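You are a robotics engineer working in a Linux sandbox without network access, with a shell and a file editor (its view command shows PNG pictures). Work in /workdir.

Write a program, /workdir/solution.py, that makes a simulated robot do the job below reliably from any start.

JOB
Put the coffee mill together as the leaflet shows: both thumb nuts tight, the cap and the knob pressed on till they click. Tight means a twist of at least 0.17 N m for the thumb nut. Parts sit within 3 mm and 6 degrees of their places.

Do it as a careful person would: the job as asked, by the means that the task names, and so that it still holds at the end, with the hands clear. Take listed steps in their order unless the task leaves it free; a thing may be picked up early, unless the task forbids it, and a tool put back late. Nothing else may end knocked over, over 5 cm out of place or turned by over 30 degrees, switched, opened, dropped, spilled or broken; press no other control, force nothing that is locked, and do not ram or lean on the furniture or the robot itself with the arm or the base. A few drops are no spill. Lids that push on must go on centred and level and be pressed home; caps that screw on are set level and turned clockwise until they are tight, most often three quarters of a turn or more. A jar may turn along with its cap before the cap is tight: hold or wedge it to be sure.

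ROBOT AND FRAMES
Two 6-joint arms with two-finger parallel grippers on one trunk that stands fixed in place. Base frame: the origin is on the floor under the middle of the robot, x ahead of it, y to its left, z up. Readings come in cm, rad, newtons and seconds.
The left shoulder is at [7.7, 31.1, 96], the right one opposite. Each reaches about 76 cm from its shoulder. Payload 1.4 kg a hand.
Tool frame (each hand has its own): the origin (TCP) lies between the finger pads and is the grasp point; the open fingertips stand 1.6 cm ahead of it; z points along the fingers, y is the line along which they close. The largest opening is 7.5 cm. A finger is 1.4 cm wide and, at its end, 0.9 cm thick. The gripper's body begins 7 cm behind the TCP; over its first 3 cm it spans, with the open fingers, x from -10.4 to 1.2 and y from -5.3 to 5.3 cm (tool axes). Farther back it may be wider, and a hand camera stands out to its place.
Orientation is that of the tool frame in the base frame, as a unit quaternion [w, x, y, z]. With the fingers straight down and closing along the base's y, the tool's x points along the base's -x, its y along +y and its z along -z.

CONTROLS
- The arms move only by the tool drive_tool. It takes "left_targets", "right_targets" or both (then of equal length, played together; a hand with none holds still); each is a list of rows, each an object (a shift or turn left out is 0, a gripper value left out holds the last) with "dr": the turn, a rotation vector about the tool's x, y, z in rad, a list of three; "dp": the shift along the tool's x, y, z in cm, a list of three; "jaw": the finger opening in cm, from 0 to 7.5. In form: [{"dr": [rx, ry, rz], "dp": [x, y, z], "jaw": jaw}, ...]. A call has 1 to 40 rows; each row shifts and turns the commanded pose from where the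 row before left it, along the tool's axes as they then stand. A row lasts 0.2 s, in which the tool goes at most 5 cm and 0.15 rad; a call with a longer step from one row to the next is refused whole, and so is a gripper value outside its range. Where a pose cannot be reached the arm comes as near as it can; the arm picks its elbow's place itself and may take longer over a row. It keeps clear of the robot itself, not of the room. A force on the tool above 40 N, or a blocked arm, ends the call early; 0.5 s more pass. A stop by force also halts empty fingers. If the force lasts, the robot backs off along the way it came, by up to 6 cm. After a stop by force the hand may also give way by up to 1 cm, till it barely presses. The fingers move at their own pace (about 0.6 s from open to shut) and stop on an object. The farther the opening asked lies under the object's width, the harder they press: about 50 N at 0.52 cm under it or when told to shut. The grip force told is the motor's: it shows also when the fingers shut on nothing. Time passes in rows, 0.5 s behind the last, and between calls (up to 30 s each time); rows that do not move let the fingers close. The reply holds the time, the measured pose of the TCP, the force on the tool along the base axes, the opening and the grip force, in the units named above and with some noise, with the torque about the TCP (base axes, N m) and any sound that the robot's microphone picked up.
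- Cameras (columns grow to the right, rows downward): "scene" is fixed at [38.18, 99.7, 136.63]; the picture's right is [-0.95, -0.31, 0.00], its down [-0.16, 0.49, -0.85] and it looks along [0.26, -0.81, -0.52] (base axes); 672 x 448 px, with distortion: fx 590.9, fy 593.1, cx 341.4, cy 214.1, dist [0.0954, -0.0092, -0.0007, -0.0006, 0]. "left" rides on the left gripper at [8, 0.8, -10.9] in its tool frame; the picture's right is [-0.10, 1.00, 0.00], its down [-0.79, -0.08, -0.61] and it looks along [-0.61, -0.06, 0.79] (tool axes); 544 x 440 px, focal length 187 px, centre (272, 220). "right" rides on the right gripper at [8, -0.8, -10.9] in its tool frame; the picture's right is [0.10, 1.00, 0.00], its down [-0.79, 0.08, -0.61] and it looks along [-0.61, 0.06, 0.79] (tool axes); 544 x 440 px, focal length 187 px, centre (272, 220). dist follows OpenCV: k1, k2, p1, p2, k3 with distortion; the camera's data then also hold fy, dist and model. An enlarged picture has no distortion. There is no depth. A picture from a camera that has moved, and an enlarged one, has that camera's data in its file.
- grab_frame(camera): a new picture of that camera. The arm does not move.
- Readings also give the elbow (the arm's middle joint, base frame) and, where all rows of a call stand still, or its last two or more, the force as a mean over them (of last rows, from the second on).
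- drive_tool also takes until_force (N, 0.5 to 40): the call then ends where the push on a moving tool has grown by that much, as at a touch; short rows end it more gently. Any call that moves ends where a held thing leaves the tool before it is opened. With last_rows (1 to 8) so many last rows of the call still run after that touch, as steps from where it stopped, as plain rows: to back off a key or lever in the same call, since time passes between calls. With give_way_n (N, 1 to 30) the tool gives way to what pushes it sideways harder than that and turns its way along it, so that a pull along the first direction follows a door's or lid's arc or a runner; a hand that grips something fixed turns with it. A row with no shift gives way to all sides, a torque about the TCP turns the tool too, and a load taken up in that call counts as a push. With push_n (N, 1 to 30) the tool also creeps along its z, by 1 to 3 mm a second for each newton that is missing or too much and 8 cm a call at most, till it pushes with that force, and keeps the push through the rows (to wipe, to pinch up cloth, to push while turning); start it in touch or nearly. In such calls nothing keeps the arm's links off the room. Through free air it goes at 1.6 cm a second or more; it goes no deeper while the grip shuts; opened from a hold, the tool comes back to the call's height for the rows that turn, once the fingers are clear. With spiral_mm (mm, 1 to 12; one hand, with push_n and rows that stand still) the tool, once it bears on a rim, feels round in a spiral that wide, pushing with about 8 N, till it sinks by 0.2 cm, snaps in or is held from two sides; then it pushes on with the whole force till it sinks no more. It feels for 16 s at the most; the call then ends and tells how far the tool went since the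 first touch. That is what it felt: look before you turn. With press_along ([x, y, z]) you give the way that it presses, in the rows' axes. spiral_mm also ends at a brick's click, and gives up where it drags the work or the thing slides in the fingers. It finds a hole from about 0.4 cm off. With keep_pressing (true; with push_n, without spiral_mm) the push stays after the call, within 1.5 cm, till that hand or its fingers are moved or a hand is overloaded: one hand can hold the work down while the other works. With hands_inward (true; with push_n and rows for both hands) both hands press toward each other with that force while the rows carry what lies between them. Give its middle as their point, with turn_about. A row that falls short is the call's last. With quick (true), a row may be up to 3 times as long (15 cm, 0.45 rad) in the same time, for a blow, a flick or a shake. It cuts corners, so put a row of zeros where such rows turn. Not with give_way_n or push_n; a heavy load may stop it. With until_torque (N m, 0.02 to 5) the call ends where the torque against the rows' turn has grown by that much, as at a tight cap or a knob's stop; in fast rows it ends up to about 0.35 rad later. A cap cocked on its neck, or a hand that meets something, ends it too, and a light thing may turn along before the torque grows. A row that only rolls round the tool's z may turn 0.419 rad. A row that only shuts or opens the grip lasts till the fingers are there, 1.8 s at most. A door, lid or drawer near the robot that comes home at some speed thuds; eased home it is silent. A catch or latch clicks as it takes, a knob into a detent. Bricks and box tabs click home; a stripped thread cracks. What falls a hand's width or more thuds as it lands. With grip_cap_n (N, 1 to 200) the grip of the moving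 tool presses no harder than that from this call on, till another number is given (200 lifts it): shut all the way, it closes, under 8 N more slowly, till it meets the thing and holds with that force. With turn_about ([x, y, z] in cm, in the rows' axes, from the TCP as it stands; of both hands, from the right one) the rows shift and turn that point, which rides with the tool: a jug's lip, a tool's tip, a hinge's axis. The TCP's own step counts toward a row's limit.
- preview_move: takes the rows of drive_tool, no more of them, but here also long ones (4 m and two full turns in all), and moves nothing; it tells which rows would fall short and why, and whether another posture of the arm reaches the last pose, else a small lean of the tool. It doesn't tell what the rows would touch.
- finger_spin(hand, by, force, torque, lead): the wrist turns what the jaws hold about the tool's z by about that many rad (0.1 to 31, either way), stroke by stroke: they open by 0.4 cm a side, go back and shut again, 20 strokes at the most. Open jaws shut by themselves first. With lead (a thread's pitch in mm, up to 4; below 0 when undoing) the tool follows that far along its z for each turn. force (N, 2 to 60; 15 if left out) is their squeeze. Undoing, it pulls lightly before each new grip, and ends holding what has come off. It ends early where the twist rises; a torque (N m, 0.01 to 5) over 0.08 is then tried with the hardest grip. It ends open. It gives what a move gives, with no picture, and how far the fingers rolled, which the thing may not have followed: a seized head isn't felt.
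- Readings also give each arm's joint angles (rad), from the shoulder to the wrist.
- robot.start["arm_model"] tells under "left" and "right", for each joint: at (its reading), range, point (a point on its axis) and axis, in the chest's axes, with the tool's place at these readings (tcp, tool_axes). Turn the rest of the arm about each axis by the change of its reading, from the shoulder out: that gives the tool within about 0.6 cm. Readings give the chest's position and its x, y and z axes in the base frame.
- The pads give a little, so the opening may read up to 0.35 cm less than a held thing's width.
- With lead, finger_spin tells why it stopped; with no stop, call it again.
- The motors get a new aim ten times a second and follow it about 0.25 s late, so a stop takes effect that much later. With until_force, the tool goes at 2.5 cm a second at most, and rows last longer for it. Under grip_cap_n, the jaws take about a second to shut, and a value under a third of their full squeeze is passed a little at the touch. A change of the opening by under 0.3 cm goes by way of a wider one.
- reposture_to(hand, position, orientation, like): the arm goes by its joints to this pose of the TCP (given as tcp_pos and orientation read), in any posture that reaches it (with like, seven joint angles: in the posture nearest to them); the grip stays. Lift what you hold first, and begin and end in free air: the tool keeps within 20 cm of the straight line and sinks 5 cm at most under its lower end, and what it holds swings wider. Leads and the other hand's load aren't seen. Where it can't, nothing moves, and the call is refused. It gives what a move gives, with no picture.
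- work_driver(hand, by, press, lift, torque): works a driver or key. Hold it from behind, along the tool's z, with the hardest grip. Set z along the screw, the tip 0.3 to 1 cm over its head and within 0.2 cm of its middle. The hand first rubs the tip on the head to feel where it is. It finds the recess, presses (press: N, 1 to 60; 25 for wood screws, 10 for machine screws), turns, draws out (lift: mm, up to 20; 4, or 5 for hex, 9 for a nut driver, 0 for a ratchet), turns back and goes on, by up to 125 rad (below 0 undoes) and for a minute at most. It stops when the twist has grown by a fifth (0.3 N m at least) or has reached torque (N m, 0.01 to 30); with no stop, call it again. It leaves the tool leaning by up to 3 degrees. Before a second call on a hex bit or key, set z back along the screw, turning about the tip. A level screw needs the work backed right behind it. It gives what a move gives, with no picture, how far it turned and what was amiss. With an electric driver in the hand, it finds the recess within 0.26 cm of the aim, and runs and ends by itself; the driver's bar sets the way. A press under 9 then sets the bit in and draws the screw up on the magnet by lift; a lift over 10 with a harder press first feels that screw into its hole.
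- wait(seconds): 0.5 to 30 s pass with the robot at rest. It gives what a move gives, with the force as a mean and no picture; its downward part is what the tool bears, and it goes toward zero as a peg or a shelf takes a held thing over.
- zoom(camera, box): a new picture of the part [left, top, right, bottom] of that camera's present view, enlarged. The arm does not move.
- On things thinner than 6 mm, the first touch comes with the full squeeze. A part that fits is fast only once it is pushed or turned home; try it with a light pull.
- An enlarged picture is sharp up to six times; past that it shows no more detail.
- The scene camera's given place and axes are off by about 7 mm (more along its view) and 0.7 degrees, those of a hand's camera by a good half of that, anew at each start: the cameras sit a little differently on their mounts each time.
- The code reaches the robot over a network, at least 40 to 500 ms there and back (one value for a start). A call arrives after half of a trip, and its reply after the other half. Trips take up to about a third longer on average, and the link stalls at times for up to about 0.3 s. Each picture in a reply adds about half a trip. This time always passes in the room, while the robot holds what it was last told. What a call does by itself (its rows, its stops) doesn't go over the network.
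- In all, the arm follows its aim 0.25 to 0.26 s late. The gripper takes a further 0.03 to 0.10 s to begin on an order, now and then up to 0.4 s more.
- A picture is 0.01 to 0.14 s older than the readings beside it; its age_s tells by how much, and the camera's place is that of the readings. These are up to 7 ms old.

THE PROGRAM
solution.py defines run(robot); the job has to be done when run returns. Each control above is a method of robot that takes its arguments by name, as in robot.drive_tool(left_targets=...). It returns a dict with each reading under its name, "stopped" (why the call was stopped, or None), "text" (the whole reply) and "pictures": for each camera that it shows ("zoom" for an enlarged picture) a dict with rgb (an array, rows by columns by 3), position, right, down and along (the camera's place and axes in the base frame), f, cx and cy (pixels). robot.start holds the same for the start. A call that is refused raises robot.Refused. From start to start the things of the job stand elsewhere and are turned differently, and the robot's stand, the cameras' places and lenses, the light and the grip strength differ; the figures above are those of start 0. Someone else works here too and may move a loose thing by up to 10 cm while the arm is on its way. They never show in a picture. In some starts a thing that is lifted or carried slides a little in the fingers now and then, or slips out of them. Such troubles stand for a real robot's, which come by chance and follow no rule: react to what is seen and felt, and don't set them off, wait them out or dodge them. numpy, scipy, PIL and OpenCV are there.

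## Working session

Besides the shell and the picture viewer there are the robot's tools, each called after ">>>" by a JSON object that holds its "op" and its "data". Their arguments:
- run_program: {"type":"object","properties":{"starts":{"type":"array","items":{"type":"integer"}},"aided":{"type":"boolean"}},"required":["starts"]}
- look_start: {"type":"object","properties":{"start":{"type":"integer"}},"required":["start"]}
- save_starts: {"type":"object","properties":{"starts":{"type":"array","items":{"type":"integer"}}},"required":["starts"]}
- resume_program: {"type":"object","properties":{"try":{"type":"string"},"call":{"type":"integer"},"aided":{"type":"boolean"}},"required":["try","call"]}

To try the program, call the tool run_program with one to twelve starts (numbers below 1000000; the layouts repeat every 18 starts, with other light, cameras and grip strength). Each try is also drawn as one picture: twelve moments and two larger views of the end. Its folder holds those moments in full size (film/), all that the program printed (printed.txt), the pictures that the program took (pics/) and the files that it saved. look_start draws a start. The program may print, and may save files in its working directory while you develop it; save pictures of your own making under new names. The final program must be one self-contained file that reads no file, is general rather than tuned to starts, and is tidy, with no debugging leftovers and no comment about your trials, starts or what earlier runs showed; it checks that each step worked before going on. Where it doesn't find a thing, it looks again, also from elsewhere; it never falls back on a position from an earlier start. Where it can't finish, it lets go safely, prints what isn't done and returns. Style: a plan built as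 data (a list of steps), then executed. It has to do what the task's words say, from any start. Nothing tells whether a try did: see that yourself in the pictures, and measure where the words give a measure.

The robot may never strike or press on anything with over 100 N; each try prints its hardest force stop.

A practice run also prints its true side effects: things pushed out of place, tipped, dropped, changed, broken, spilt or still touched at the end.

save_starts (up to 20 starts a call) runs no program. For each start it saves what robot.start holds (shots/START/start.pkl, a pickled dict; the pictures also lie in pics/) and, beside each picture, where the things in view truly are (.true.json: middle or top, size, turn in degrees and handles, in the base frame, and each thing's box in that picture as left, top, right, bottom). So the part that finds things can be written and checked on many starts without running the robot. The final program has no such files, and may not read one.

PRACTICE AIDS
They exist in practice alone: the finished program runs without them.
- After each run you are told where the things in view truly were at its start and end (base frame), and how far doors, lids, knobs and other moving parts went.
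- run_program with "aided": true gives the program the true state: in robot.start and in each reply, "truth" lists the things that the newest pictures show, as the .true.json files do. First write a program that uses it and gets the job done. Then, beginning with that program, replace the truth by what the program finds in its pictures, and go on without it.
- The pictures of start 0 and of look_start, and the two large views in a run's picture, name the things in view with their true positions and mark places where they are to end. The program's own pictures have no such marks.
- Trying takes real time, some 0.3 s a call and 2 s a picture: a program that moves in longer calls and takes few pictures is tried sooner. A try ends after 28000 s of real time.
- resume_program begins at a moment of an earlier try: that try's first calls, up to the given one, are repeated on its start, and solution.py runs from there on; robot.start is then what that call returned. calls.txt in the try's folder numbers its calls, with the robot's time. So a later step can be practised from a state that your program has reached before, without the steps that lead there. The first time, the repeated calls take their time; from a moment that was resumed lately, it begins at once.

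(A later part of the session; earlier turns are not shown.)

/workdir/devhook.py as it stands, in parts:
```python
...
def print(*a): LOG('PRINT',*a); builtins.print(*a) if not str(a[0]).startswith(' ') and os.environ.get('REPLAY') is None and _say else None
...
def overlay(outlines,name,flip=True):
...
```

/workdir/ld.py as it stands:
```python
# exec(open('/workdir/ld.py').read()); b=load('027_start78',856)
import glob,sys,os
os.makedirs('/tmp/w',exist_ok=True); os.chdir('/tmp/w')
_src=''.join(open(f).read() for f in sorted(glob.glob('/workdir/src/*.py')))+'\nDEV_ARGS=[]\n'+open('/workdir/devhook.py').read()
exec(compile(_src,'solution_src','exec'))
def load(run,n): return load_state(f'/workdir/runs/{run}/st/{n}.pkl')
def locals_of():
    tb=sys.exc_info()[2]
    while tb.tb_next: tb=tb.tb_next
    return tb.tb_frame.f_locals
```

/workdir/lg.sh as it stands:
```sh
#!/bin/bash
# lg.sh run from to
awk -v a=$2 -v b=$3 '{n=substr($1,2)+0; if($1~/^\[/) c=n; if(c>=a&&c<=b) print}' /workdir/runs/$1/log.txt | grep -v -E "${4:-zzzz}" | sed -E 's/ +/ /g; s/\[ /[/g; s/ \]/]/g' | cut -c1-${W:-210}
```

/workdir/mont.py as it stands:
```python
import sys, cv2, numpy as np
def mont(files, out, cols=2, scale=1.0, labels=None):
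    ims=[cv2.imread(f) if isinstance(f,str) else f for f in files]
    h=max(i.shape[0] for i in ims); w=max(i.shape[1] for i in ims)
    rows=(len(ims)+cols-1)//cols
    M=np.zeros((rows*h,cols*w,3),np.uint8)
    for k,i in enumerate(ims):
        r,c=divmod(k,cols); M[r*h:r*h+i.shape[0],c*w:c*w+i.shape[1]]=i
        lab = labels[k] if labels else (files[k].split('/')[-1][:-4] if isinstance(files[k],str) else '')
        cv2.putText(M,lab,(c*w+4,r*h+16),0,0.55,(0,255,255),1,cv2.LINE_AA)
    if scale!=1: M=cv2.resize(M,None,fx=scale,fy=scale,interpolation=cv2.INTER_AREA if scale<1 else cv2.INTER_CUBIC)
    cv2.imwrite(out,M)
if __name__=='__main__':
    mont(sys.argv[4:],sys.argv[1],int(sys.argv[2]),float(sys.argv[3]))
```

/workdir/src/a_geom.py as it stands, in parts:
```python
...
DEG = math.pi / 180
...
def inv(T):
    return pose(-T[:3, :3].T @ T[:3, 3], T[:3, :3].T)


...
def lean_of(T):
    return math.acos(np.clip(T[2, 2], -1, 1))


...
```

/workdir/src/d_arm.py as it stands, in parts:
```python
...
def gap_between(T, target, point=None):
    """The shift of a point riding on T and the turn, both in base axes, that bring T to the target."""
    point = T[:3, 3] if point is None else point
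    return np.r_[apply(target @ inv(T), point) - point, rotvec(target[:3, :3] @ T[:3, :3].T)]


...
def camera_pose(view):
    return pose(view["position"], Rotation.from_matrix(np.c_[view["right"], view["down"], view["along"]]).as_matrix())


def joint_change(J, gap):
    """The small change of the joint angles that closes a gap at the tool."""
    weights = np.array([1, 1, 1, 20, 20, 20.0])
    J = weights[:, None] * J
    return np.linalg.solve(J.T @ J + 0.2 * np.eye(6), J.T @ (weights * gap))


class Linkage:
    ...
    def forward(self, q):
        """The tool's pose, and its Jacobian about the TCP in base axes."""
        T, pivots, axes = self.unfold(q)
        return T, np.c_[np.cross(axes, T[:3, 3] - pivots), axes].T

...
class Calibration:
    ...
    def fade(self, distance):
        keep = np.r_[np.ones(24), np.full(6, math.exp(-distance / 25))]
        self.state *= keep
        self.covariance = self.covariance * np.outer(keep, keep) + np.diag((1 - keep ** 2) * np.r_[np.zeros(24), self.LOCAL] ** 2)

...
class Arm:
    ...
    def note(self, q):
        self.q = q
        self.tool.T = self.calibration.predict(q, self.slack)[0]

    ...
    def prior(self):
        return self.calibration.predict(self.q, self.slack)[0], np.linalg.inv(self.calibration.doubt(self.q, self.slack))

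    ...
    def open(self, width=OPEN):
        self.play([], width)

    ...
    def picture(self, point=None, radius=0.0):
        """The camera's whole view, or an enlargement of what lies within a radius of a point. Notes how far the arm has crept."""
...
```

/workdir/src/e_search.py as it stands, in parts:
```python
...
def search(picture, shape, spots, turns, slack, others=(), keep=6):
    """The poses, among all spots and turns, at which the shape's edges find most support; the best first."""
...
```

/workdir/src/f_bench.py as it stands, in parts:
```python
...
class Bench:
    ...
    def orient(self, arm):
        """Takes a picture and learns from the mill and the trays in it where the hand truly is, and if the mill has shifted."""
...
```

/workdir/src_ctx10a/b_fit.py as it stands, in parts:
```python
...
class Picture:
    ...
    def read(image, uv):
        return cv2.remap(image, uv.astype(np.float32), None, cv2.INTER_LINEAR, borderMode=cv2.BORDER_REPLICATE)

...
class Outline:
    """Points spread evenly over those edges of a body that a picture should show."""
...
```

>>> {"op": "run_program", "data": {"starts": [0,1,2,3,4,5,6,9,12,14]}}

```text
start 0: the program ran to its end; ended at 297 s after 135 calls; force stops 0; side effects: none; picture: runs/029_start0/film.png
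truly, at the start (base frame, cm): coffee mill middle [51.6, 11.5, 79.6], turned -89.0 degrees; grounds cup middle [48.3, 44.3, 76.6], turned -88.0 degrees; mill spindle middle [67.1, 31.5, 81.4], turned -88.0 degrees; cone burr middle [57.6, 31.1, 76.3], turned -88.0 degrees; coil spring middle [59.3, 40.2, 75.7], turned -88.0 degrees; ring burr middle [47.6, 30.8, 76.0], turned -88.0 degrees; bean hopper middle [63.6, -16.3, 77.2], turned -91.0 degrees; hopper cover middle [53.7, -11.2, 75.5], turned -91.0 degrees; setting ring middle [43.5, -27.2, 75.1], turned -91.0 degrees; mill crank middle [43.6, -17.5, 76.8], turned -91.0 degrees; thumb nut middle [65.6, 46.9, 75.3], turned -88.0 degrees; thumb nut middle [65.8, 40.4, 75.3], turned -88.0 degrees; spindle cap middle [53.6, -18.7, 75.3], turned -91.0 degrees; crank knob middle [53.5, -25.7, 76.3], turned -91.0 degrees; duster middle [47.4, 62.4, 74.7]; burr tray middle [55.8, 38.1, 75.1], turned -88.0 degrees
truly, at the end (base frame, cm): coffee mill middle [51.6, 11.5, 79.6], turned -89.0 degrees; grounds cup middle [48.3, 44.3, 76.6], turned -88.0 degrees; mill spindle middle [67.1, 31.5, 81.4], turned -88.0 degrees; cone burr middle [57.6, 31.1, 76.3], turned -88.0 degrees; coil spring middle [59.3, 40.2, 75.7], turned -88.0 degrees; ring burr middle [47.6, 30.8, 76.0], turned -88.0 degrees; bean hopper middle [63.6, -16.3, 77.2], turned -91.0 degrees; hopper cover middle [53.7, -11.2, 75.5], turned -91.0 degrees; setting ring middle [43.5, -27.2, 75.1], turned -91.0 degrees; mill crank middle [43.6, -17.5, 76.8], turned -91.0 degrees; thumb nut middle [65.6, 46.9, 75.3], turned -88.0 degrees; thumb nut middle [65.8, 40.4, 75.3], turned -88.0 degrees; spindle cap middle [48.2, -24.0, 75.3], turned -6.0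 degrees; crank knob middle [41.3, -8.4, 76.3], turned -33.0 degrees; crank tray middle [53.6, -18.2, 74.9], turned -91.0 degrees; burr tray middle [55.8, 38.1, 75.1], turned -88.0 degrees
chosen ['crank knob', 'spindle cap']
crank knob [49.1 -8.  75.8] 79
crank knob [40.8 -8.9 74.5] 0
spindle cap [ 57.6 -24.   75.4] 90
spindle cap [ 47.3 -24.5  74.4] 0

start 1: the program ran to its end; ended at 478 s after 198 calls; force stops 0; side effects: none; picture: runs/029_start1/film.png
truly, at the start (base frame, cm): coffee mill middle [54.9, 15.1, 79.6], turned -83.0 degrees; grounds cup middle [46.3, 46.3, 76.6], turned -88.0 degrees; mill spindle middle [65.2, 33.5, 81.4], turned -88.0 degrees; cone burr middle [55.7, 33.2, 76.3], turned -88.0 degrees; coil spring middle [57.3, 42.2, 75.7], turned -88.0 degrees; ring burr middle [45.7, 32.7, 76.0], turned -88.0 degrees; bean hopper middle [64.0, -13.4, 77.2], turned -84.0 degrees; hopper cover middle [53.5, -9.4, 75.5], turned -84.0 degrees; setting ring middle [45.2, -26.6, 75.1], turned -84.0 degrees; mill crank middle [44.2, -16.9, 76.8], turned -84.0 degrees; thumb nut middle [63.6, 49.0, 75.3], turned -88.0 degrees; thumb nut middle [63.8, 42.5, 75.3], turned -88.0 degrees; spindle cap middle [54.3, -16.9, 75.3], turned -84.0 degrees; crank knob middle [55.0, -23.9, 76.3], turned -84.0 degrees; duster middle [47.4, 62.4, 74.7]; burr tray middle [53.9, 40.1, 75.1], turned -88.0 degrees
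truly, at the end (base frame, cm): coffee mill middle [54.9, 15.1, 79.6], turned -83.0 degrees; grounds cup middle [46.3, 46.3, 76.6], turned -88.0 degrees; mill spindle middle [65.2, 33.5, 81.4], turned -88.0 degrees; cone burr middle [40.4, -7.9, 76.3], turned -125.0 degrees; coil spring middle [57.3, 42.2, 75.7], turned -88.0 degrees; ring burr middle [45.7, 32.7, 76.0], turned -88.0 degrees; bean hopper middle [64.0, -13.4, 77.2], turned -84.0 degrees; hopper cover middle [53.5, -9.4, 75.5], turned -84.0 degrees; setting ring middle [45.2, -26.6, 75.1], turned -84.0 degrees; mill crank middle [44.2, -16.9, 76.8], turned -84.0 degrees; thumb nut middle [63.6, 49.0, 75.3], turned -88.0 degrees; thumb nut middle [63.8, 42.5, 75.3], turned -88.0 degrees; spindle cap middle [54.3, -16.9, 75.3], turned -84.0 degrees; crank knob middle [50.0, -24.5, 76.3], turned -37.0 degrees; crank tray middle [54.2, -16.4, 74.9], turned -84.0 degrees; burr tray middle [53.9, 40.1, 75.1], turned -88.0 degrees
chosen ['cone burr', 'crank knob']
cone burr [51.8 37.6 75.8] 97
cone burr [39.3 -8.3 74.5] 0
crank knob [ 50.3 -20.5  76. ] 92
crank knob [ 47.6 -26.5  75.8] 90
the right camera does not make out the mill and the trays
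crank knob [ 47.6 -26.5  75.8] 90
crank knob [ 48.2 -27.3  75.8] 80
the right camera does not make out the mill and the trays
crank knob [ 48.2 -27.3  75.8] 80

start 2: the program ran to its end; ended at 228 s after 100 calls; force stops 0; side effects: none; picture: runs/029_start2/film.png
truly, at the start (base frame, cm): coffee mill middle [51.9, 13.8, 79.6], turned -100.0 degrees; grounds cup middle [43.6, 45.3, 76.6], turned -91.0 degrees; mill spindle middle [61.6, 31.3, 81.4], turned -91.0 degrees; cone burr middle [52.1, 31.6, 76.3], turned -91.0 degrees; coil spring middle [54.3, 40.5, 75.7], turned -91.0 degrees; ring burr middle [42.1, 31.8, 76.0], turned -91.0 degrees; bean hopper middle [60.1, -15.5, 77.2], turned -90.0 degrees; hopper cover middle [50.1, -10.6, 75.5], turned -90.0 degrees; setting ring middle [40.1, -26.8, 75.1], turned -90.0 degrees; mill crank middle [40.1, -17.1, 76.8], turned -90.0 degrees; thumb nut middle [61.0, 46.9, 75.3], turned -91.0 degrees; thumb nut middle [60.8, 40.4, 75.3], turned -91.0 degrees; spindle cap middle [50.1, -18.1, 75.3], turned -90.0 degrees; crank knob middle [50.1, -25.1, 76.3], turned -90.0 degrees; duster middle [42.4, 62.4, 74.7]; burr tray middle [50.8, 38.6, 75.1], turned -91.0 degrees
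truly, at the end (base frame, cm): coffee mill middle [51.9, 13.8, 79.6], turned -100.0 degrees; grounds cup middle [43.5, 45.8, 76.6], turned -87.0 degrees; mill spindle middle [61.6, 31.3, 81.4], turned -91.0 degrees; cone burr middle [52.1, 31.6, 76.3], turned -91.0 degrees; coil spring middle [54.3, 40.5, 75.7], turned -91.0 degrees; ring burr middle [42.1, 31.8, 76.0], turned -91.0 degrees; bean hopper middle [60.1, -15.5, 77.2], turned -90.0 degrees; hopper cover middle [50.1, -10.6, 75.5], turned -90.0 degrees; setting ring middle [40.1, -26.8, 75.1], turned -90.0 degrees; mill crank middle [40.1, -17.1, 76.8], turned -90.0 degrees; thumb nut middle [44.9, 36.4, 75.3], turned -94.0 degrees; thumb nut middle [60.8, 40.4, 75.3], turned -91.0 degrees; spindle cap middle [39.1, 37.5, 75.3], turned -62.0 degrees; crank knob middle [50.1, -25.1, 76.3], turned -90.0 degrees; burr tray middle [50.8, 38.6, 75.1], turned -91.0 degrees; duster middle [42.4, 62.4, 74.7]
chosen ['thumb nut', 'spindle cap']
thumb nut [44.1 36.5 74.5] 0
spindle cap [ 46.5 -10.4  75.4] 90
spindle cap [38.1 37.3 74.5] 0

start 3: the program ran to its end; ended at 333 s after 158 calls; force stops 0; side effects: none; picture: runs/029_start3/film.png
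truly, at the start (base frame, cm): coffee mill middle [53.0, 9.3, 79.6], turned -89.0 degrees; grounds cup middle [45.9, 43.7, 76.6], turned -85.0 degrees; mill spindle middle [65.4, 31.9, 81.4], turned -85.0 degrees; cone burr middle [55.9, 31.1, 76.3], turned -85.0 degrees; coil spring middle [57.1, 40.2, 75.7], turned -85.0 degrees; ring burr middle [46.0, 30.2, 76.0], turned -85.0 degrees; bean hopper middle [64.4, -13.8, 77.2], turned -87.0 degrees; hopper cover middle [54.2, -9.2, 75.5], turned -87.0 degrees; setting ring middle [44.9, -25.9, 75.1], turned -87.0 degrees; mill crank middle [44.5, -16.2, 76.8], turned -87.0 degrees; thumb nut middle [63.0, 47.3, 75.3], turned -85.0 degrees; thumb nut middle [63.6, 40.8, 75.3], turned -85.0 degrees; spindle cap middle [54.5, -16.7, 75.3], turned -87.0 degrees; crank knob middle [54.8, -23.7, 76.3], turned -87.0 degrees; crank tray middle [54.5, -16.2, 74.9], turned -87.0 degrees; duster middle [47.4, 62.4, 74.7]
truly, at the end (base frame, cm): coffee mill middle [53.0, 9.3, 79.6], turned -89.0 degrees; grounds cup middle [47.3, 42.9, 76.6], turned -92.0 degrees; mill spindle middle [53.1, 9.2, 87.0], turned -86.0 degrees; cone burr middle [55.9, 31.1, 76.3], turned -85.0 degrees; coil spring middle [57.1, 40.2, 75.7], turned -85.0 degrees; ring burr middle [46.0, 30.2, 76.0], turned -85.0 degrees; bean hopper middle [64.4, -13.8, 77.2], turned -87.0 degrees; hopper cover middle [54.2, -9.2, 75.5], turned -87.0 degrees; setting ring middle [44.9, -25.9, 75.1], turned -87.0 degrees; mill crank middle [44.5, -16.2, 76.8], turned -87.0 degrees; thumb nut middle [48.2, 34.6, 75.3], turned -61.0 degrees; thumb nut middle [63.6, 40.8, 75.3], turned -85.0 degrees; crank knob middle [42.8, -8.5, 76.3], turned -122.0 degrees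; crank tray middle [54.5, -16.2, 74.9], turned -87.0 degrees; burr tray middle [53.8, 37.9, 75.1], turned -85.0 degrees
chosen ['crank knob', 'thumb nut', 'spindle']
crank knob [51.2 -5.6 75.8] 90
crank knob [41.8 -9.2 74.5] 0
thumb nut [48.1 34.2 74.5] 0
fit spindle: the left arm does not reach that far
spindle True

start 4: the program ran to its end; ended at 218 s after 93 calls; force stops 0; side effects: none; picture: runs/029_start4/film.png
truly, at the start (base frame, cm): coffee mill middle [52.1, 9.3, 79.6], turned -81.0 degrees; grounds cup middle [41.0, 43.4, 76.6], turned -85.0 degrees; mill spindle middle [60.6, 31.7, 81.4], turned -85.0 degrees; cone burr middle [51.1, 30.8, 76.3], turned -85.0 degrees; coil spring middle [52.3, 39.9, 75.7], turned -85.0 degrees; ring burr middle [41.1, 29.9, 76.0], turned -85.0 degrees; bean hopper middle [59.8, -13.0, 77.2], turned -87.0 degrees; hopper cover middle [49.6, -8.5, 75.5], turned -87.0 degrees; setting ring middle [40.5, -25.3, 75.1], turned -87.0 degrees; mill crank middle [40.0, -15.6, 76.8], turned -87.0 degrees; thumb nut middle [58.1, 47.0, 75.3], turned -85.0 degrees; thumb nut middle [58.7, 40.5, 75.3], turned -85.0 degrees; spindle cap middle [50.0, -16.0, 75.3], turned -87.0 degrees; crank knob middle [50.4, -23.0, 76.3], turned -87.0 degrees; duster middle [42.4, 62.4, 74.7]; burr tray middle [49.0, 37.6, 75.1], turned -85.0 degrees
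truly, at the end (base frame, cm): coffee mill middle [52.1, 9.3, 79.6], turned -81.0 degrees; grounds cup middle [41.0, 43.4, 76.6], turned -85.0 degrees; mill spindle middle [60.6, 31.7, 81.4], turned -85.0 degrees; cone burr middle [44.6, 35.8, 76.3], turned -88.0 degrees; coil spring middle [52.3, 39.9, 75.7], turned -85.0 degrees; ring burr middle [41.1, 29.9, 76.0], turned -85.0 degrees; bean hopper middle [59.8, -13.0, 77.2], turned -87.0 degrees; hopper cover middle [49.6, -8.5, 75.5], turned -87.0 degrees; setting ring middle [40.5, -25.3, 75.1], turned -87.0 degrees; mill crank middle [40.0, -15.6, 76.8], turned -87.0 degrees; thumb nut middle [58.1, 47.0, 75.3], turned -85.0 degrees; thumb nut middle [58.7, 40.5, 75.3], turned -85.0 degrees; spindle cap middle [41.9, 1.7, 74.8], turned -61.0 degrees; crank knob middle [50.4, -23.0, 76.3], turned -87.0 degrees; burr tray middle [49.0, 37.6, 75.1], turned -85.0 degrees; crank tray middle [50.0, -15.5, 74.9], turned -87.0 degrees
chosen ['spindle cap', 'cone burr']
spindle cap [43.   1.7 73.9] 0
cone burr [43.8 35.4 75.8] 97
cone burr [43.9 36.1 74.4] 0

start 5: the program ran to its end; ended at 419 s after 211 calls; force stops 0; side effects: none; picture: runs/029_start5/film.png
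truly, at the start (base frame, cm): coffee mill middle [52.2, 11.8, 79.6], turned -94.0 degrees; grounds cup middle [41.0, 41.9, 76.6], turned -90.0 degrees; mill spindle middle [59.3, 28.3, 81.4], turned -90.0 degrees; cone burr middle [49.8, 28.4, 76.3], turned -90.0 degrees; coil spring middle [51.8, 37.4, 75.7], turned -90.0 degrees; ring burr middle [39.8, 28.4, 76.0], turned -90.0 degrees; bean hopper middle [58.0, -12.1, 77.2], turned -88.0 degrees; hopper cover middle [47.8, -7.5, 75.5], turned -88.0 degrees; setting ring middle [38.5, -24.1, 75.1], turned -88.0 degrees; mill crank middle [38.1, -14.4, 76.8], turned -88.0 degrees; thumb nut middle [58.4, 43.8, 75.3], turned -90.0 degrees; thumb nut middle [58.3, 37.3, 75.3], turned -90.0 degrees; spindle cap middle [48.1, -15.0, 75.3], turned -88.0 degrees; crank knob middle [48.4, -22.0, 76.3], turned -88.0 degrees; crank tray middle [48.1, -14.5, 74.9], turned -88.0 degrees; duster middle [42.4, 62.4, 74.7]
truly, at the end (base frame, cm): coffee mill middle [52.2, 11.8, 79.6], turned -94.0 degrees; grounds cup middle [41.0, 41.9, 76.6], turned -90.0 degrees; mill spindle middle [52.2, 11.9, 87.0], turned -93.0 degrees; cone burr middle [49.8, 28.4, 76.3], turned -90.0 degrees; coil spring middle [51.8, 37.4, 75.7], turned -90.0 degrees; ring burr middle [39.8, 28.4, 76.0], turned -90.0 degrees; bean hopper middle [58.0, -12.1, 77.2], turned -88.0 degrees; hopper cover middle [47.8, -7.6, 75.5], turned -88.0 degrees; setting ring middle [38.5, -24.2, 75.1], turned -88.0 degrees; mill crank middle [38.1, -14.5, 76.8], turned -88.0 degrees; thumb nut middle [58.4, 43.8, 75.3], turned -90.0 degrees; thumb nut middle [58.3, 37.3, 75.3], turned -90.0 degrees; spindle cap middle [37.1, 33.9, 75.3], turned 25.0 degrees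; crank knob middle [35.3, -5.3, 76.3], turned -47.0 degrees; crank tray middle [48.1, -14.6, 74.9], turned -88.0 degrees; burr tray middle [48.3, 35.4, 75.1], turned -90.0 degrees
chosen ['spindle cap', 'crank knob', 'spindle']
spindle cap [38.3 -2.  74.9] 90
spindle cap [37.4 33.7 74.4] 0
crank knob [42.6 -4.2 75.9] 87
crank knob [34.8 -5.6 74.4] 0
spindle True

start 6: the program ran to its end; ended at 349 s after 166 calls; force stops 0; side effects: none; picture: runs/029_start6/film.png
truly, at the start (base frame, cm): coffee mill middle [54.9, 4.8, 79.6], turned -117.0 degrees; grounds cup middle [46.3, 41.3, 76.6], turned -91.0 degrees; mill spindle middle [64.4, 27.6, 81.4], turned -91.0 degrees; cone burr middle [54.9, 27.7, 76.3], turned -91.0 degrees; coil spring middle [57.0, 36.7, 75.7], turned -91.0 degrees; ring burr middle [44.9, 27.8, 76.0], turned -91.0 degrees; bean hopper middle [64.4, -20.1, 77.2], turned -85.0 degrees; hopper cover middle [54.0, -16.0, 75.5], turned -85.0 degrees; setting ring middle [45.5, -33.1, 75.1], turned -85.0 degrees; mill crank middle [44.7, -23.4, 76.8], turned -85.0 degrees; thumb nut middle [63.6, 43.1, 75.3], turned -91.0 degrees; thumb nut middle [63.5, 36.6, 75.3], turned -91.0 degrees; spindle cap middle [54.7, -23.5, 75.3], turned -85.0 degrees; crank knob middle [55.3, -30.5, 76.3], turned -85.0 degrees; duster middle [47.4, 57.4, 74.7]; burr tray middle [53.5, 34.7, 75.1], turned -91.0 degrees
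truly, at the end (base frame, cm): coffee mill middle [54.9, 4.8, 79.6], turned -117.0 degrees; grounds cup middle [46.3, 41.3, 76.6], turned -91.0 degrees; mill spindle middle [64.4, 27.6, 81.4], turned -91.0 degrees; cone burr middle [49.0, 33.2, 76.3], turned -87.0 degrees; coil spring middle [57.0, 36.7, 75.7], turned -91.0 degrees; ring burr middle [44.9, 27.8, 76.0], turned -91.0 degrees; bean hopper middle [64.4, -20.1, 77.2], turned -85.0 degrees; hopper cover middle [54.0, -16.0, 75.5], turned -85.0 degrees; setting ring middle [45.5, -33.1, 75.1], turned -85.0 degrees; mill crank middle [44.7, -23.4, 76.8], turned -85.0 degrees; thumb nut middle [63.6, 43.1, 75.3], turned -91.0 degrees; thumb nut middle [63.5, 36.6, 75.3], turned -91.0 degrees; spindle cap middle [42.2, -14.9, 75.4], turned -134.0 degrees; crank knob middle [55.3, -30.5, 76.3], turned -85.0 degrees; crank tray middle [54.7, -23.0, 74.9], turned -85.0 degrees; burr tray middle [53.5, 34.7, 75.1], turned -91.0 degrees
chosen ['spindle cap', 'cone burr']
spindle cap [ 52.5 -15.2  76.1] 179
spindle cap: Trouble('the spindle cap is nowhere to be seen')
cone burr [49.6 33.9 75.8] 97
the left camera does not make out the mill and the trays
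cone burr [49.6 33.9 75.8] 97
cone burr [48.9 34.5 74.4] 0

start 9: the program ran to its end; ended at 216 s after 100 calls; force stops 0; side effects: none; picture: runs/029_start9/film.png
truly, at the start (base frame, cm): coffee mill middle [51.3, 11.3, 79.6], turned -83.0 degrees; grounds cup middle [43.2, 45.2, 76.6], turned -89.0 degrees; mill spindle middle [61.8, 32.0, 81.4], turned -89.0 degrees; cone burr middle [52.3, 31.9, 76.3], turned -89.0 degrees; coil spring middle [54.1, 40.9, 75.7], turned -89.0 degrees; ring burr middle [42.3, 31.7, 76.0], turned -89.0 degrees; bean hopper middle [60.9, -16.4, 77.2], turned -92.0 degrees; hopper cover middle [51.1, -11.0, 75.5], turned -92.0 degrees; setting ring middle [40.5, -26.8, 75.1], turned -92.0 degrees; mill crank middle [40.8, -17.1, 76.8], turned -92.0 degrees; thumb nut middle [60.5, 47.5, 75.3], turned -89.0 degrees; thumb nut middle [60.6, 41.0, 75.3], turned -89.0 degrees; spindle cap middle [50.8, -18.5, 75.3], turned -92.0 degrees; crank knob middle [50.5, -25.5, 76.3], turned -92.0 degrees; burr tray middle [50.6, 38.8, 75.1], turned -89.0 degrees; crank tray middle [50.8, -18.0, 74.9], turned -92.0 degrees
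truly, at the end (base frame, cm): coffee mill middle [51.3, 11.3, 79.6], turned -83.0 degrees; grounds cup middle [43.2, 45.2, 76.6], turned -89.0 degrees; mill spindle middle [61.8, 32.0, 81.4], turned -89.0 degrees; cone burr middle [52.3, 31.9, 76.3], turned -89.0 degrees; coil spring middle [54.1, 40.9, 75.7], turned -89.0 degrees; ring burr middle [42.3, 31.7, 76.0], turned -89.0 degrees; bean hopper middle [60.9, -16.4, 77.2], turned -92.0 degrees; hopper cover middle [51.1, -11.0, 75.5], turned -92.0 degrees; setting ring middle [40.5, -26.8, 75.1], turned -92.0 degrees; mill crank middle [40.8, -17.1, 76.8], turned -92.0 degrees; thumb nut middle [60.5, 47.5, 75.3], turned -89.0 degrees; thumb nut middle [60.6, 41.0, 75.3], turned -89.0 degrees; spindle cap middle [54.4, -17.2, 75.3], turned -89.0 degrees; crank knob middle [38.8, -8.5, 76.3], turned -80.0 degrees; crank tray middle [50.8, -18.0, 74.9], turned -92.0 degrees; burr tray middle [50.6, 38.8, 75.1], turned -89.0 degrees
chosen ['crank knob', 'spindle cap']
crank knob [ 52.1 -20.7  75.9] 90
crank knob [38.7 -8.8 74.5] 0
spindle cap [ 54.3 -17.8  74.4] 0

start 12: the program ran to its end; ended at 296 s after 128 calls; force stops 0; side effects: none; picture: runs/029_start12/film.png
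truly, at the start (base frame, cm): coffee mill middle [51.2, 16.5, 79.6], turned -72.0 degrees; grounds cup middle [43.6, 50.3, 76.6], turned -91.0 degrees; mill spindle middle [61.8, 36.5, 81.4], turned -91.0 degrees; cone burr middle [52.3, 36.7, 76.3], turned -91.0 degrees; coil spring middle [54.4, 45.6, 75.7], turned -91.0 degrees; ring burr middle [42.3, 36.8, 76.0], turned -91.0 degrees; bean hopper middle [62.1, -11.1, 77.2], turned -95.0 degrees; hopper cover middle [52.6, -5.3, 75.5], turned -95.0 degrees; setting ring middle [41.2, -20.6, 75.1], turned -95.0 degrees; mill crank middle [42.1, -10.9, 76.8], turned -95.0 degrees; thumb nut middle [61.0, 52.0, 75.3], turned -91.0 degrees; thumb nut middle [60.9, 45.5, 75.3], turned -91.0 degrees; spindle cap middle [51.9, -12.8, 75.3], turned -95.0 degrees; crank knob middle [51.3, -19.7, 76.3], turned -95.0 degrees; duster middle [42.4, 67.4, 74.7]; burr tray middle [50.9, 43.7, 75.1], turned -91.0 degrees
truly, at the end (base frame, cm): coffee mill middle [51.2, 16.5, 79.6], turned -72.0 degrees; grounds cup middle [44.0, 50.1, 76.6], turned -91.0 degrees; mill spindle middle [61.8, 36.5, 81.4], turned -91.0 degrees; cone burr middle [52.3, 36.7, 76.3], turned -91.0 degrees; coil spring middle [54.4, 45.6, 75.7], turned -91.0 degrees; ring burr middle [42.3, 36.8, 76.0], turned -91.0 degrees; bean hopper middle [62.1, -11.1, 77.2], turned -95.0 degrees; hopper cover middle [52.6, -5.3, 75.5], turned -95.0 degrees; setting ring middle [41.2, -20.6, 75.1], turned -95.0 degrees; mill crank middle [42.1, -10.9, 76.8], turned -95.0 degrees; thumb nut middle [46.3, 42.4, 75.3], turned -35.0 degrees; thumb nut middle [60.9, 45.5, 75.3], turned -91.0 degrees; spindle cap middle [51.9, -12.8, 75.3], turned -95.0 degrees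; crank knob middle [39.8, -1.9, 76.3], turned -10.0 degrees; burr tray middle [50.9, 43.7, 75.1], turned -91.0 degrees; crank tray middle [52.0, -12.3, 74.9], turned -95.0 degrees
chosen ['thumb nut', 'crank knob']
thumb nut [47.4 41.4 75.3] 51
thumb nut [47.9 42.  74.5] 0
crank knob [ 55.3 -22.3  75.9] 89
crank knob [39.8 -2.3 74.4] 0

start 14: the program ran to its end; ended at 339 s after 142 calls; force stops 0; side effects: none; picture: runs/029_start14/film.png
truly, at the start (base frame, cm): coffee mill middle [52.6, 8.5, 79.6], turned -91.0 degrees; grounds cup middle [47.4, 41.7, 76.6], turned -94.0 degrees; mill spindle middle [64.8, 27.0, 81.4], turned -94.0 degrees; cone burr middle [55.4, 27.6, 76.3], turned -94.0 degrees; coil spring middle [58.0, 36.4, 75.7], turned -94.0 degrees; ring burr middle [45.4, 28.3, 76.0], turned -94.0 degrees; bean hopper middle [66.7, -22.3, 77.2], turned -106.0 degrees; hopper cover middle [58.5, -14.7, 75.5], turned -106.0 degrees; setting ring middle [44.3, -27.4, 75.1], turned -106.0 degrees; mill crank middle [47.1, -18.1, 76.8], turned -106.0 degrees; thumb nut middle [64.9, 42.5, 75.3], turned -94.0 degrees; thumb nut middle [64.4, 36.0, 75.3], turned -94.0 degrees; spindle cap middle [56.4, -21.9, 75.3], turned -106.0 degrees; crank knob middle [54.4, -28.6, 76.3], turned -106.0 degrees; duster middle [47.4, 57.4, 74.7]; burr tray middle [54.3, 34.7, 75.1], turned -94.0 degrees
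truly, at the end (base frame, cm): coffee mill middle [52.6, 8.5, 79.6], turned -91.0 degrees; grounds cup middle [47.4, 41.7, 76.6], turned -94.0 degrees; mill spindle middle [64.8, 27.0, 81.4], turned -94.0 degrees; cone burr middle [52.5, 32.7, 75.6], turned -112.0 degrees; coil spring middle [58.0, 36.4, 75.7], turned -94.0 degrees; ring burr middle [45.4, 28.3, 76.0], turned -94.0 degrees; bean hopper middle [66.7, -22.3, 77.2], turned -106.0 degrees; hopper cover middle [58.5, -14.7, 75.5], turned -106.0 degrees; setting ring middle [44.3, -27.4, 75.1], turned -106.0 degrees; mill crank middle [47.1, -18.1, 76.8], turned -106.0 degrees; thumb nut middle [64.9, 42.5, 75.3], turned -94.0 degrees; thumb nut middle [64.4, 36.0, 75.3], turned -94.0 degrees; spindle cap middle [55.5, -22.0, 75.3], turned -64.0 degrees; crank knob middle [54.4, -28.6, 76.3], turned -106.0 degrees; crank tray middle [56.5, -21.4, 74.9], turned -106.0 degrees; burr tray middle [54.3, 34.7, 75.1], turned -94.0 degrees
chosen ['cone burr', 'spindle cap']
cone burr [51.6 33.8 75.8] 97
the cone burr is not where it was
cone burr [51.1 33.7 75.8] 97
the cone burr is not where it was
cone burr [51.9 33.7 75.9] 97
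the cone burr is not where it was
cone burr [52.1 33.7 75.9] 97
the cone burr is not where it was
cone burr [51.7 33.6 75.7] 97
the cone burr is not where it was
spindle cap [ 55.6 -22.2  74.4] 0
```

```bash
cd /workdir; W=120 ./lg.sh 029_start14 45 68 "play|resync|None|route|^ |STATE"; W=120 ./lg.sh 029_start6 62 110 "play|resync|None|route|^ |learn|STATE" | head -20; grep -h -B7 "PRINT the.*does not make" runs/029_start{1,6}/log.txt | grep -v "play\|resync" | cut -c1-110; ls runs/029_start14/ov | sed -n '16,24p' | tr '\n' ' '; ls runs/029_start6/ov | sed -n '20,34p' | tr '\n' ' '
```

```text
[45 112s] learn left surprise [-0.01 -0.15 -0.18] [-0.14 0.16 0.19] rest 0.0 {'mill': 0.81, 'tray': 0.85}
[47 112s] examine cone burr 0.81 [51.57 33.78 75.81] -24.7 hue [0.04 -0.17]
[47 112s] find cone burr [51.57 33.78 75.81] cpu 12.1
[47 112s] PRINT cone burr [51.6 33.8 75.8] 97
[47 112s] pick cone burr left score -3.74 tilt 105 heads [-23.66 4.53]
[49 134s] learn left surprise [0.25 -0.13 0.76] [0.5 -1.91 0.38] rest 0.001 {'mill': 0.73, 'tray': 0.86}
[49 134s] orient cpu 6.3 mill [52.83 8.73 74.] -91.3
[50 134s] examine cone burr 0.16 [51.47 33.65 75.82] -19.9 hue [0. -0.14]
[51 134s] examine cone burr 0.18 [52.18 34.55 75.13] -28.9 hue [0.02 -0.16]
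[52 134s] examine cone burr 0.15 [51.16 33.7 76.5] -16.9 hue [0.01 -0.12]
[53 134s] examine cone burr 0.19 [52.54 34.48 74.44] -29.8 hue [0.03 -0.14]
[54 134s] examine cone burr 0.08 [50.63 33.15 77.18] -33.1 hue [-0.11 0.03]
[54 134s] PRINT the cone burr is not where it was
[57 146s] learn left surprise [-0.46 0.02 -0.72] [0.01 1.46 -0.44] rest 0.001 {'mill': 0.68, 'tray': 0.86}
[59 146s] examine cone burr 0.5 [52.11 33.22 74.49] -2.6 hue [0.04 -0.17]
[60 146s] examine cone burr 0.49 [52.11 33.23 74.49] -3.0 hue [0.04 -0.17]
[61 146s] examine cone burr 0.71 [51.08 33.73 75.78] -24.3 hue [0.04 -0.16]
[61 146s] find cone burr [51.08 33.73 75.78] cpu 13.7
[61 146s] PRINT cone burr [51.1 33.7 75.8] 97
[61 146s] pick cone burr left score -3.86 tilt 105 heads [-22.56 4.53]
[63 167s] learn left surprise [0.28 0.17 0.42] [-0.09 -1.46 0.7] rest 0.0 {'mill': 0.74, 'tray': 0.83}
[64 167s] examine cone burr 0.09 [50.82 33.93 75.78] -20.5 hue [-0.12 0.03]
[65 167s] examine cone burr 0.08 [51.24 33.85 75.1] -22.4 hue [-0.12 0.03]
[66 167s] examine cone burr 0.08 [50.45 34.18 76.45] -21.4 hue [-0.12 0.03]
[67 167s] examine cone burr 0.16 [52.61 33.23 74.48] -23.3 hue [0.02 -0.15]
[68 167s] examine cone burr 0.09 [50.08 34.39 77.11] -21.1 hue [-0.12 0.03]
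[68 167s] PRINT the cone burr is not where it was
[62 152s] inspect 0.7784932715793174 inhand [0.47 0. 0.89 -4.52 1.84 -44.36]
[65 159s] inspect 0.8101991965924317 inhand [0.95 0.01 0.32 -49.54 1.06 -1.46]
[67 162s] settle 0.2 0 [-0.08 -0.01 0.01 -0.22 -0.12 0.23]
[87 196s] examine spindle cap 0.53 [44.19 -13.74 75.35] -60.9 hue [0.15 -0.71]
[88 196s] examine spindle cap 0.41 [44.87 -14.16 75.44] -137.9 hue [0.16 -0.69]
[89 196s] examine spindle cap 0.51 [44.2 -13.74 75.36] 27.2 hue [0.19 -0.64]
[90 196s] examine spindle cap 0.47 [44.17 -14.68 76.06] 10.0 hue [0.04 -0.17]
[97 213s] examine spindle cap 0.38 [44.17 -15.31 75.43] 70.7 hue [0.19 -0.91]
[98 213s] examine spindle cap 0.39 [44.94 -14.18 75.39] -132.7 hue [0.2 -0.71]
[106 231s] examine spindle cap 0.52 [44.96 -14.22 75.38] -159.3 hue [0.19 -0.86]
[107 231s] examine spindle cap 0.44 [44.09 -14.54 75.41] 20.3 hue [0.17 -0.52]
[108 231s] examine spindle cap 0.44 [44.18 -14.4 76.05] -124.5 hue [0.02 -0.13]
[146 334s]   examine crank knob 0.82 [ 47.56 -26.54  75.79] 39.6 hue [ 0.93 -0.12]
[146 334s] find crank knob [ 47.56 -26.54  75.79] cpu 5.5
[146 334s] PRINT crank knob [ 47.6 -26.5  75.8] 90
[146 334s] STATE crank knob 146
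[146 334s] pick crank knob right score -0.64 tilt 80 heads [39.9   6.26]
[146 334s]  route right [[50.0, -25.0, 83.0]] cpu 0.4
[148 349s] PRINT the right camera does not make out the mill and the trays
--
[176 401s] find crank knob [ 48.15 -27.27  75.82] cpu 5.9
[176 401s] PRINT crank knob [ 48.2 -27.3  75.8] 80
[176 401s] STATE crank knob 176
[176 401s] pick crank knob right score 0.16 tilt 75 heads [21.    6.26]
[176 401s]  route right [[50.0, -26.0, 83.0]] cpu 0.4
[179 429s] PRINT the right camera does not make out the mill and the trays
--
[140 296s] find cone burr [49.59 33.95 75.76] cpu 11.5
[140 296s] find spindle cap None cpu 3.1
[140 296s] PRINT cone burr [49.6 33.9 75.8] 97
[140 296s] STATE cone burr 140
[140 296s] pick cone burr left score -7.60 tilt 100 heads [21.88  5.77]
[140 296s]  route left [[52.0, 35.0, 83.0]] cpu 0.3
[142 317s] PRINT the left camera does not make out the mill and the trays
0047_examine_cone_burr.jpg 0050_examine_cone_burr.jpg 0051_examine_cone_burr.jpg 0052_examine_cone_burr.jpg 0053_examine_cone_burr.jpg 0054_examine_cone_burr.jpg 0059_examine_cone_burr.jpg 0060_examine_cone_burr.jpg 0061_examine_cone_burr.jpg 0062_inspect.jpg 0065_inspect.jpg 0087_examine_spindle_cap.jpg 0088_examine_spindle_cap.jpg 0089_examine_spindle_cap.jpg 0090_examine_spindle_cap.jpg 0097_examine_spindle_cap.jpg 0098_examine_spindle_cap.jpg 0106_examine_spindle_cap.jpg 0107_examine_spindle_cap.jpg 0108_examine_spindle_cap.jpg 0119_examine_spindle_cap.jpg 0120_examine_spindle_cap.jpg 0124_examine_spindle_cap.jpg 0127_examine_cone_burr.jpg 
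```

```bash
cd /workdir && ls runs/029_start14/pics | sed -n '70,84p' | grep png | tr '\n' ' '; python mont.py v/a.png 4 0.55 runs/029_start14/ov/00{47,50,53,64}*.jpg runs/029_start6/ov/0{087,088,097,106}*.jpg
```

```text
064_left.png 065_zoom.png 066_zoom.png 067_zoom.png 069_zoom.png 070_zoom.png 073_left.png 074_zoom.png 
```

View /workdir/v/a.png

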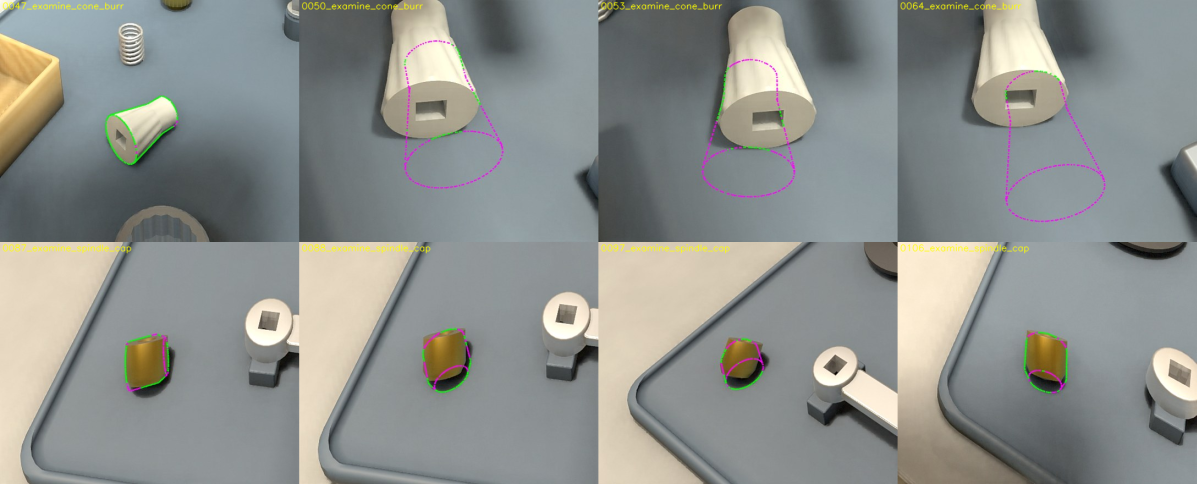

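```bash
cd /workdir && cat > /tmp/a.py <<'E'
exec(open('/workdir/ld.py').read())
import json,types
def trial(run_,n,side,k):
    b=load(run_,n); arm={a.side:a for a in b.arms}[side]
    f=sorted(glob.glob(f'/workdir/runs/{run_}/pics/*_{side}.json'))
    f=[x for x in f if json.load(open(x))['position'][2]<97]; f=f[k]
    v=json.load(open(f)); v['rgb']=cv2.imread(f[:-4]+'png')[:,:,::-1].copy()
    q=arm.q
    for _ in range(30):
        T,J=arm.linkage.forward(q); q=q+0.5*joint_change(J,gap_between(T,camera_pose(v)@inv(arm.mount)))
    arm.calibration.fade(40); arm.aim=q; arm.note(q)
    arm.robot=types.SimpleNamespace(grab_frame=lambda camera:{'pictures':{side:v}})
    return b,arm,f
ims=[]
for k,a in enumerate((('029_start14',47,'left',1),('029_start1',146,'right',-3),('029_start6',140,'left',-4))):
    b,arm,f=trial(*a); first=arm.T
    p=arm.picture(); marks=[b.mill]+b.trays
    o=[Outline(p,m,b.screens) for m in marks]; o=[x for x in o if len(x)>5]
    for x in o: x.search(.06)
    _calls[0]=k; overlay(o,'prior')
    d=np.sqrt(np.diag(np.linalg.inv(arm.prior()[1]))); builtins.print(f[-14:],'tilt',180-lean_of(arm.T)/DEG,G(d),[(x.body.name,len(x)) for x in o])
    try: b.orient(arm); builtins.print(G(gap_between(first,arm.T)))
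    except Trouble as e: builtins.print(e)
E
rm -rf /tmp/w/ov; OMP_NUM_THREADS=1 python /tmp/a.py; python mont.py v/a.png 3 0.8 /tmp/w/ov/*prior.jpg
```

```text
/064_left.json tilt 8.363377641304169 [0.24 0.17 0.2  0.31 0.31 0.23] [('mill', 250), ('tray', 250), ('tray', 41)]
[ 0.25 -0.15  0.73  0.47 -1.83  0.4 ]
212_right.json tilt 2.72741029328958 [0.17 0.13 0.16 0.22 0.19 0.2 ] [('mill', 250), ('tray', 216)]
the right camera does not make out the mill and the trays
/151_left.json tilt 49.91758108812368 [0.15 0.14 0.16 0.19 0.19 0.19] [('mill', 250), ('tray', 250)]
[-0.09 -0.08 -0.16 -0.13 -0.26 -0.13]
```

View /workdir/v/a.png

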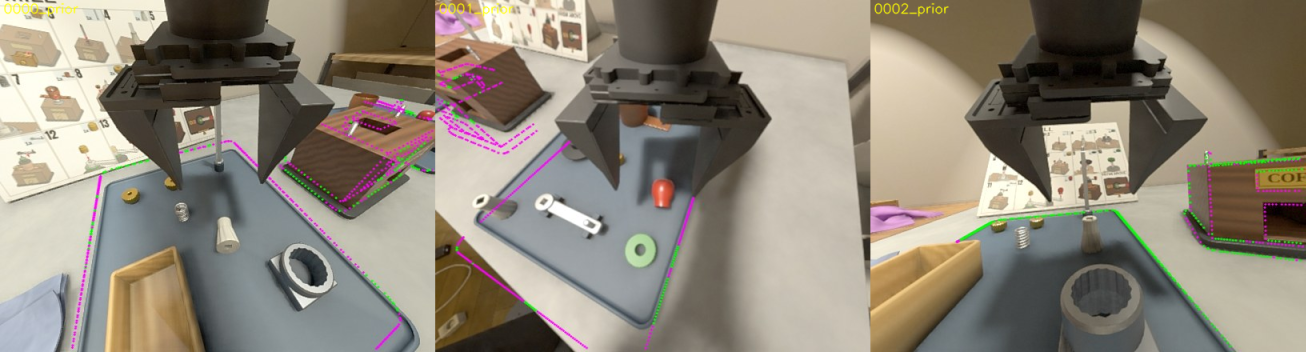

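```bash
cd /workdir && cat > /tmp/b.py <<'E'
exec(open('/tmp/a.py').read().split('ims=[]')[0])
b,arm,f=trial('029_start14',47,'left',1); p=b.orient(arm)
o=[x for m in [b.mill]+b.trays+b.parts if len(x:=Outline(p,m,b.screens))>5]
for x in o: x.search(.06)
overlay(o,'post')
for f in sorted(glob.glob('/workdir/runs/029_start14/pics/06[3-7]*.json')):
    d=json.load(open(f)); builtins.print(f[-14:],d['position'],d['along'],d.get('age_s'))
for f in sorted(glob.glob('/workdir/runs/029_start1/pics/*_right.json'))[-9:]:
    d=json.load(open(f)); builtins.print(f[-14:],d['position'],d['along'],d.get('age_s'))
E
rm -rf /tmp/w/ov; OMP_NUM_THREADS=1 python /tmp/b.py; python mont.py v/a.png 1 1.5 /tmp/w/ov/*post.jpg;  W=220 ./lg.sh 029_start14 47 50 "None|route|^ |STATE"
```

```text
/064_left.json [45.71, 37.0, 93.78] [0.557, -0.3437, -0.756] 0.104
/065_zoom.json [45.62, 37.0, 93.51] [0.549, -0.3439, -0.7618] 0.111
/066_zoom.json [45.62, 37.01, 93.51] [0.549, -0.3439, -0.7618] 0.11
/067_zoom.json [45.62, 37.01, 93.51] [0.5489, -0.3439, -0.7618] 0.132
157_right.json [44.63, -16.62, 89.27] [0.4803, -0.5328, -0.6967] 0.043
174_right.json [34.68, -35.83, 104.94] [0.629, 0.6994, -0.3393] 0.044
178_right.json [48.76, -28.25, 94.03] [0.4047, 0.4151, -0.8148] 0.035
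182_right.json [48.32, -28.23, 93.5] [0.3722, 0.4083, -0.8336] 0.043
192_right.json [36.71, -28.05, 79.96] [0.9589, 0.2642, 0.1038] 0.049
206_right.json [26.7, -13.07, 104.81] [0.9409, -0.0036, -0.3388] 0.021
212_right.json [46.64, -29.26, 94.1] [0.5318, 0.3257, -0.7818] 0.043
215_right.json [46.58, -29.4, 93.45] [0.5118, 0.3242, -0.7955] 0.019
223_right.json [36.43, -27.8, 80.22] [0.9604, 0.2591, 0.103] 0.027
[47 112s] examine cone burr 0.81 [51.57 33.78 75.81] -24.7 hue [0.04 -0.17]
[47 112s] find cone burr [51.57 33.78 75.81] cpu 12.1
[47 112s] PRINT cone burr [51.6 33.8 75.8] 97
[47 112s] pick cone burr left score -3.74 tilt 105 heads [-23.66 4.53]
[48 134s] play left 10 at [53.54 32.9 83.38] lag [-0.28 1.68 -0.66 0.02 -0.19 -0.5] sag [-0.02 -0.02 0.03 -0.06 0.04 0.02] F [0.9 -0.7 0.2] jaw 7.45
[49 134s] learn left surprise [0.25 -0.13 0.76] [0.5 -1.91 0.38] rest 0.001 {'mill': 0.73, 'tray': 0.86}
[49 134s] orient cpu 6.3 mill [52.83 8.73 74.] -91.3
[50 134s] examine cone burr 0.16 [51.47 33.65 75.82] -19.9 hue [0. -0.14]
```

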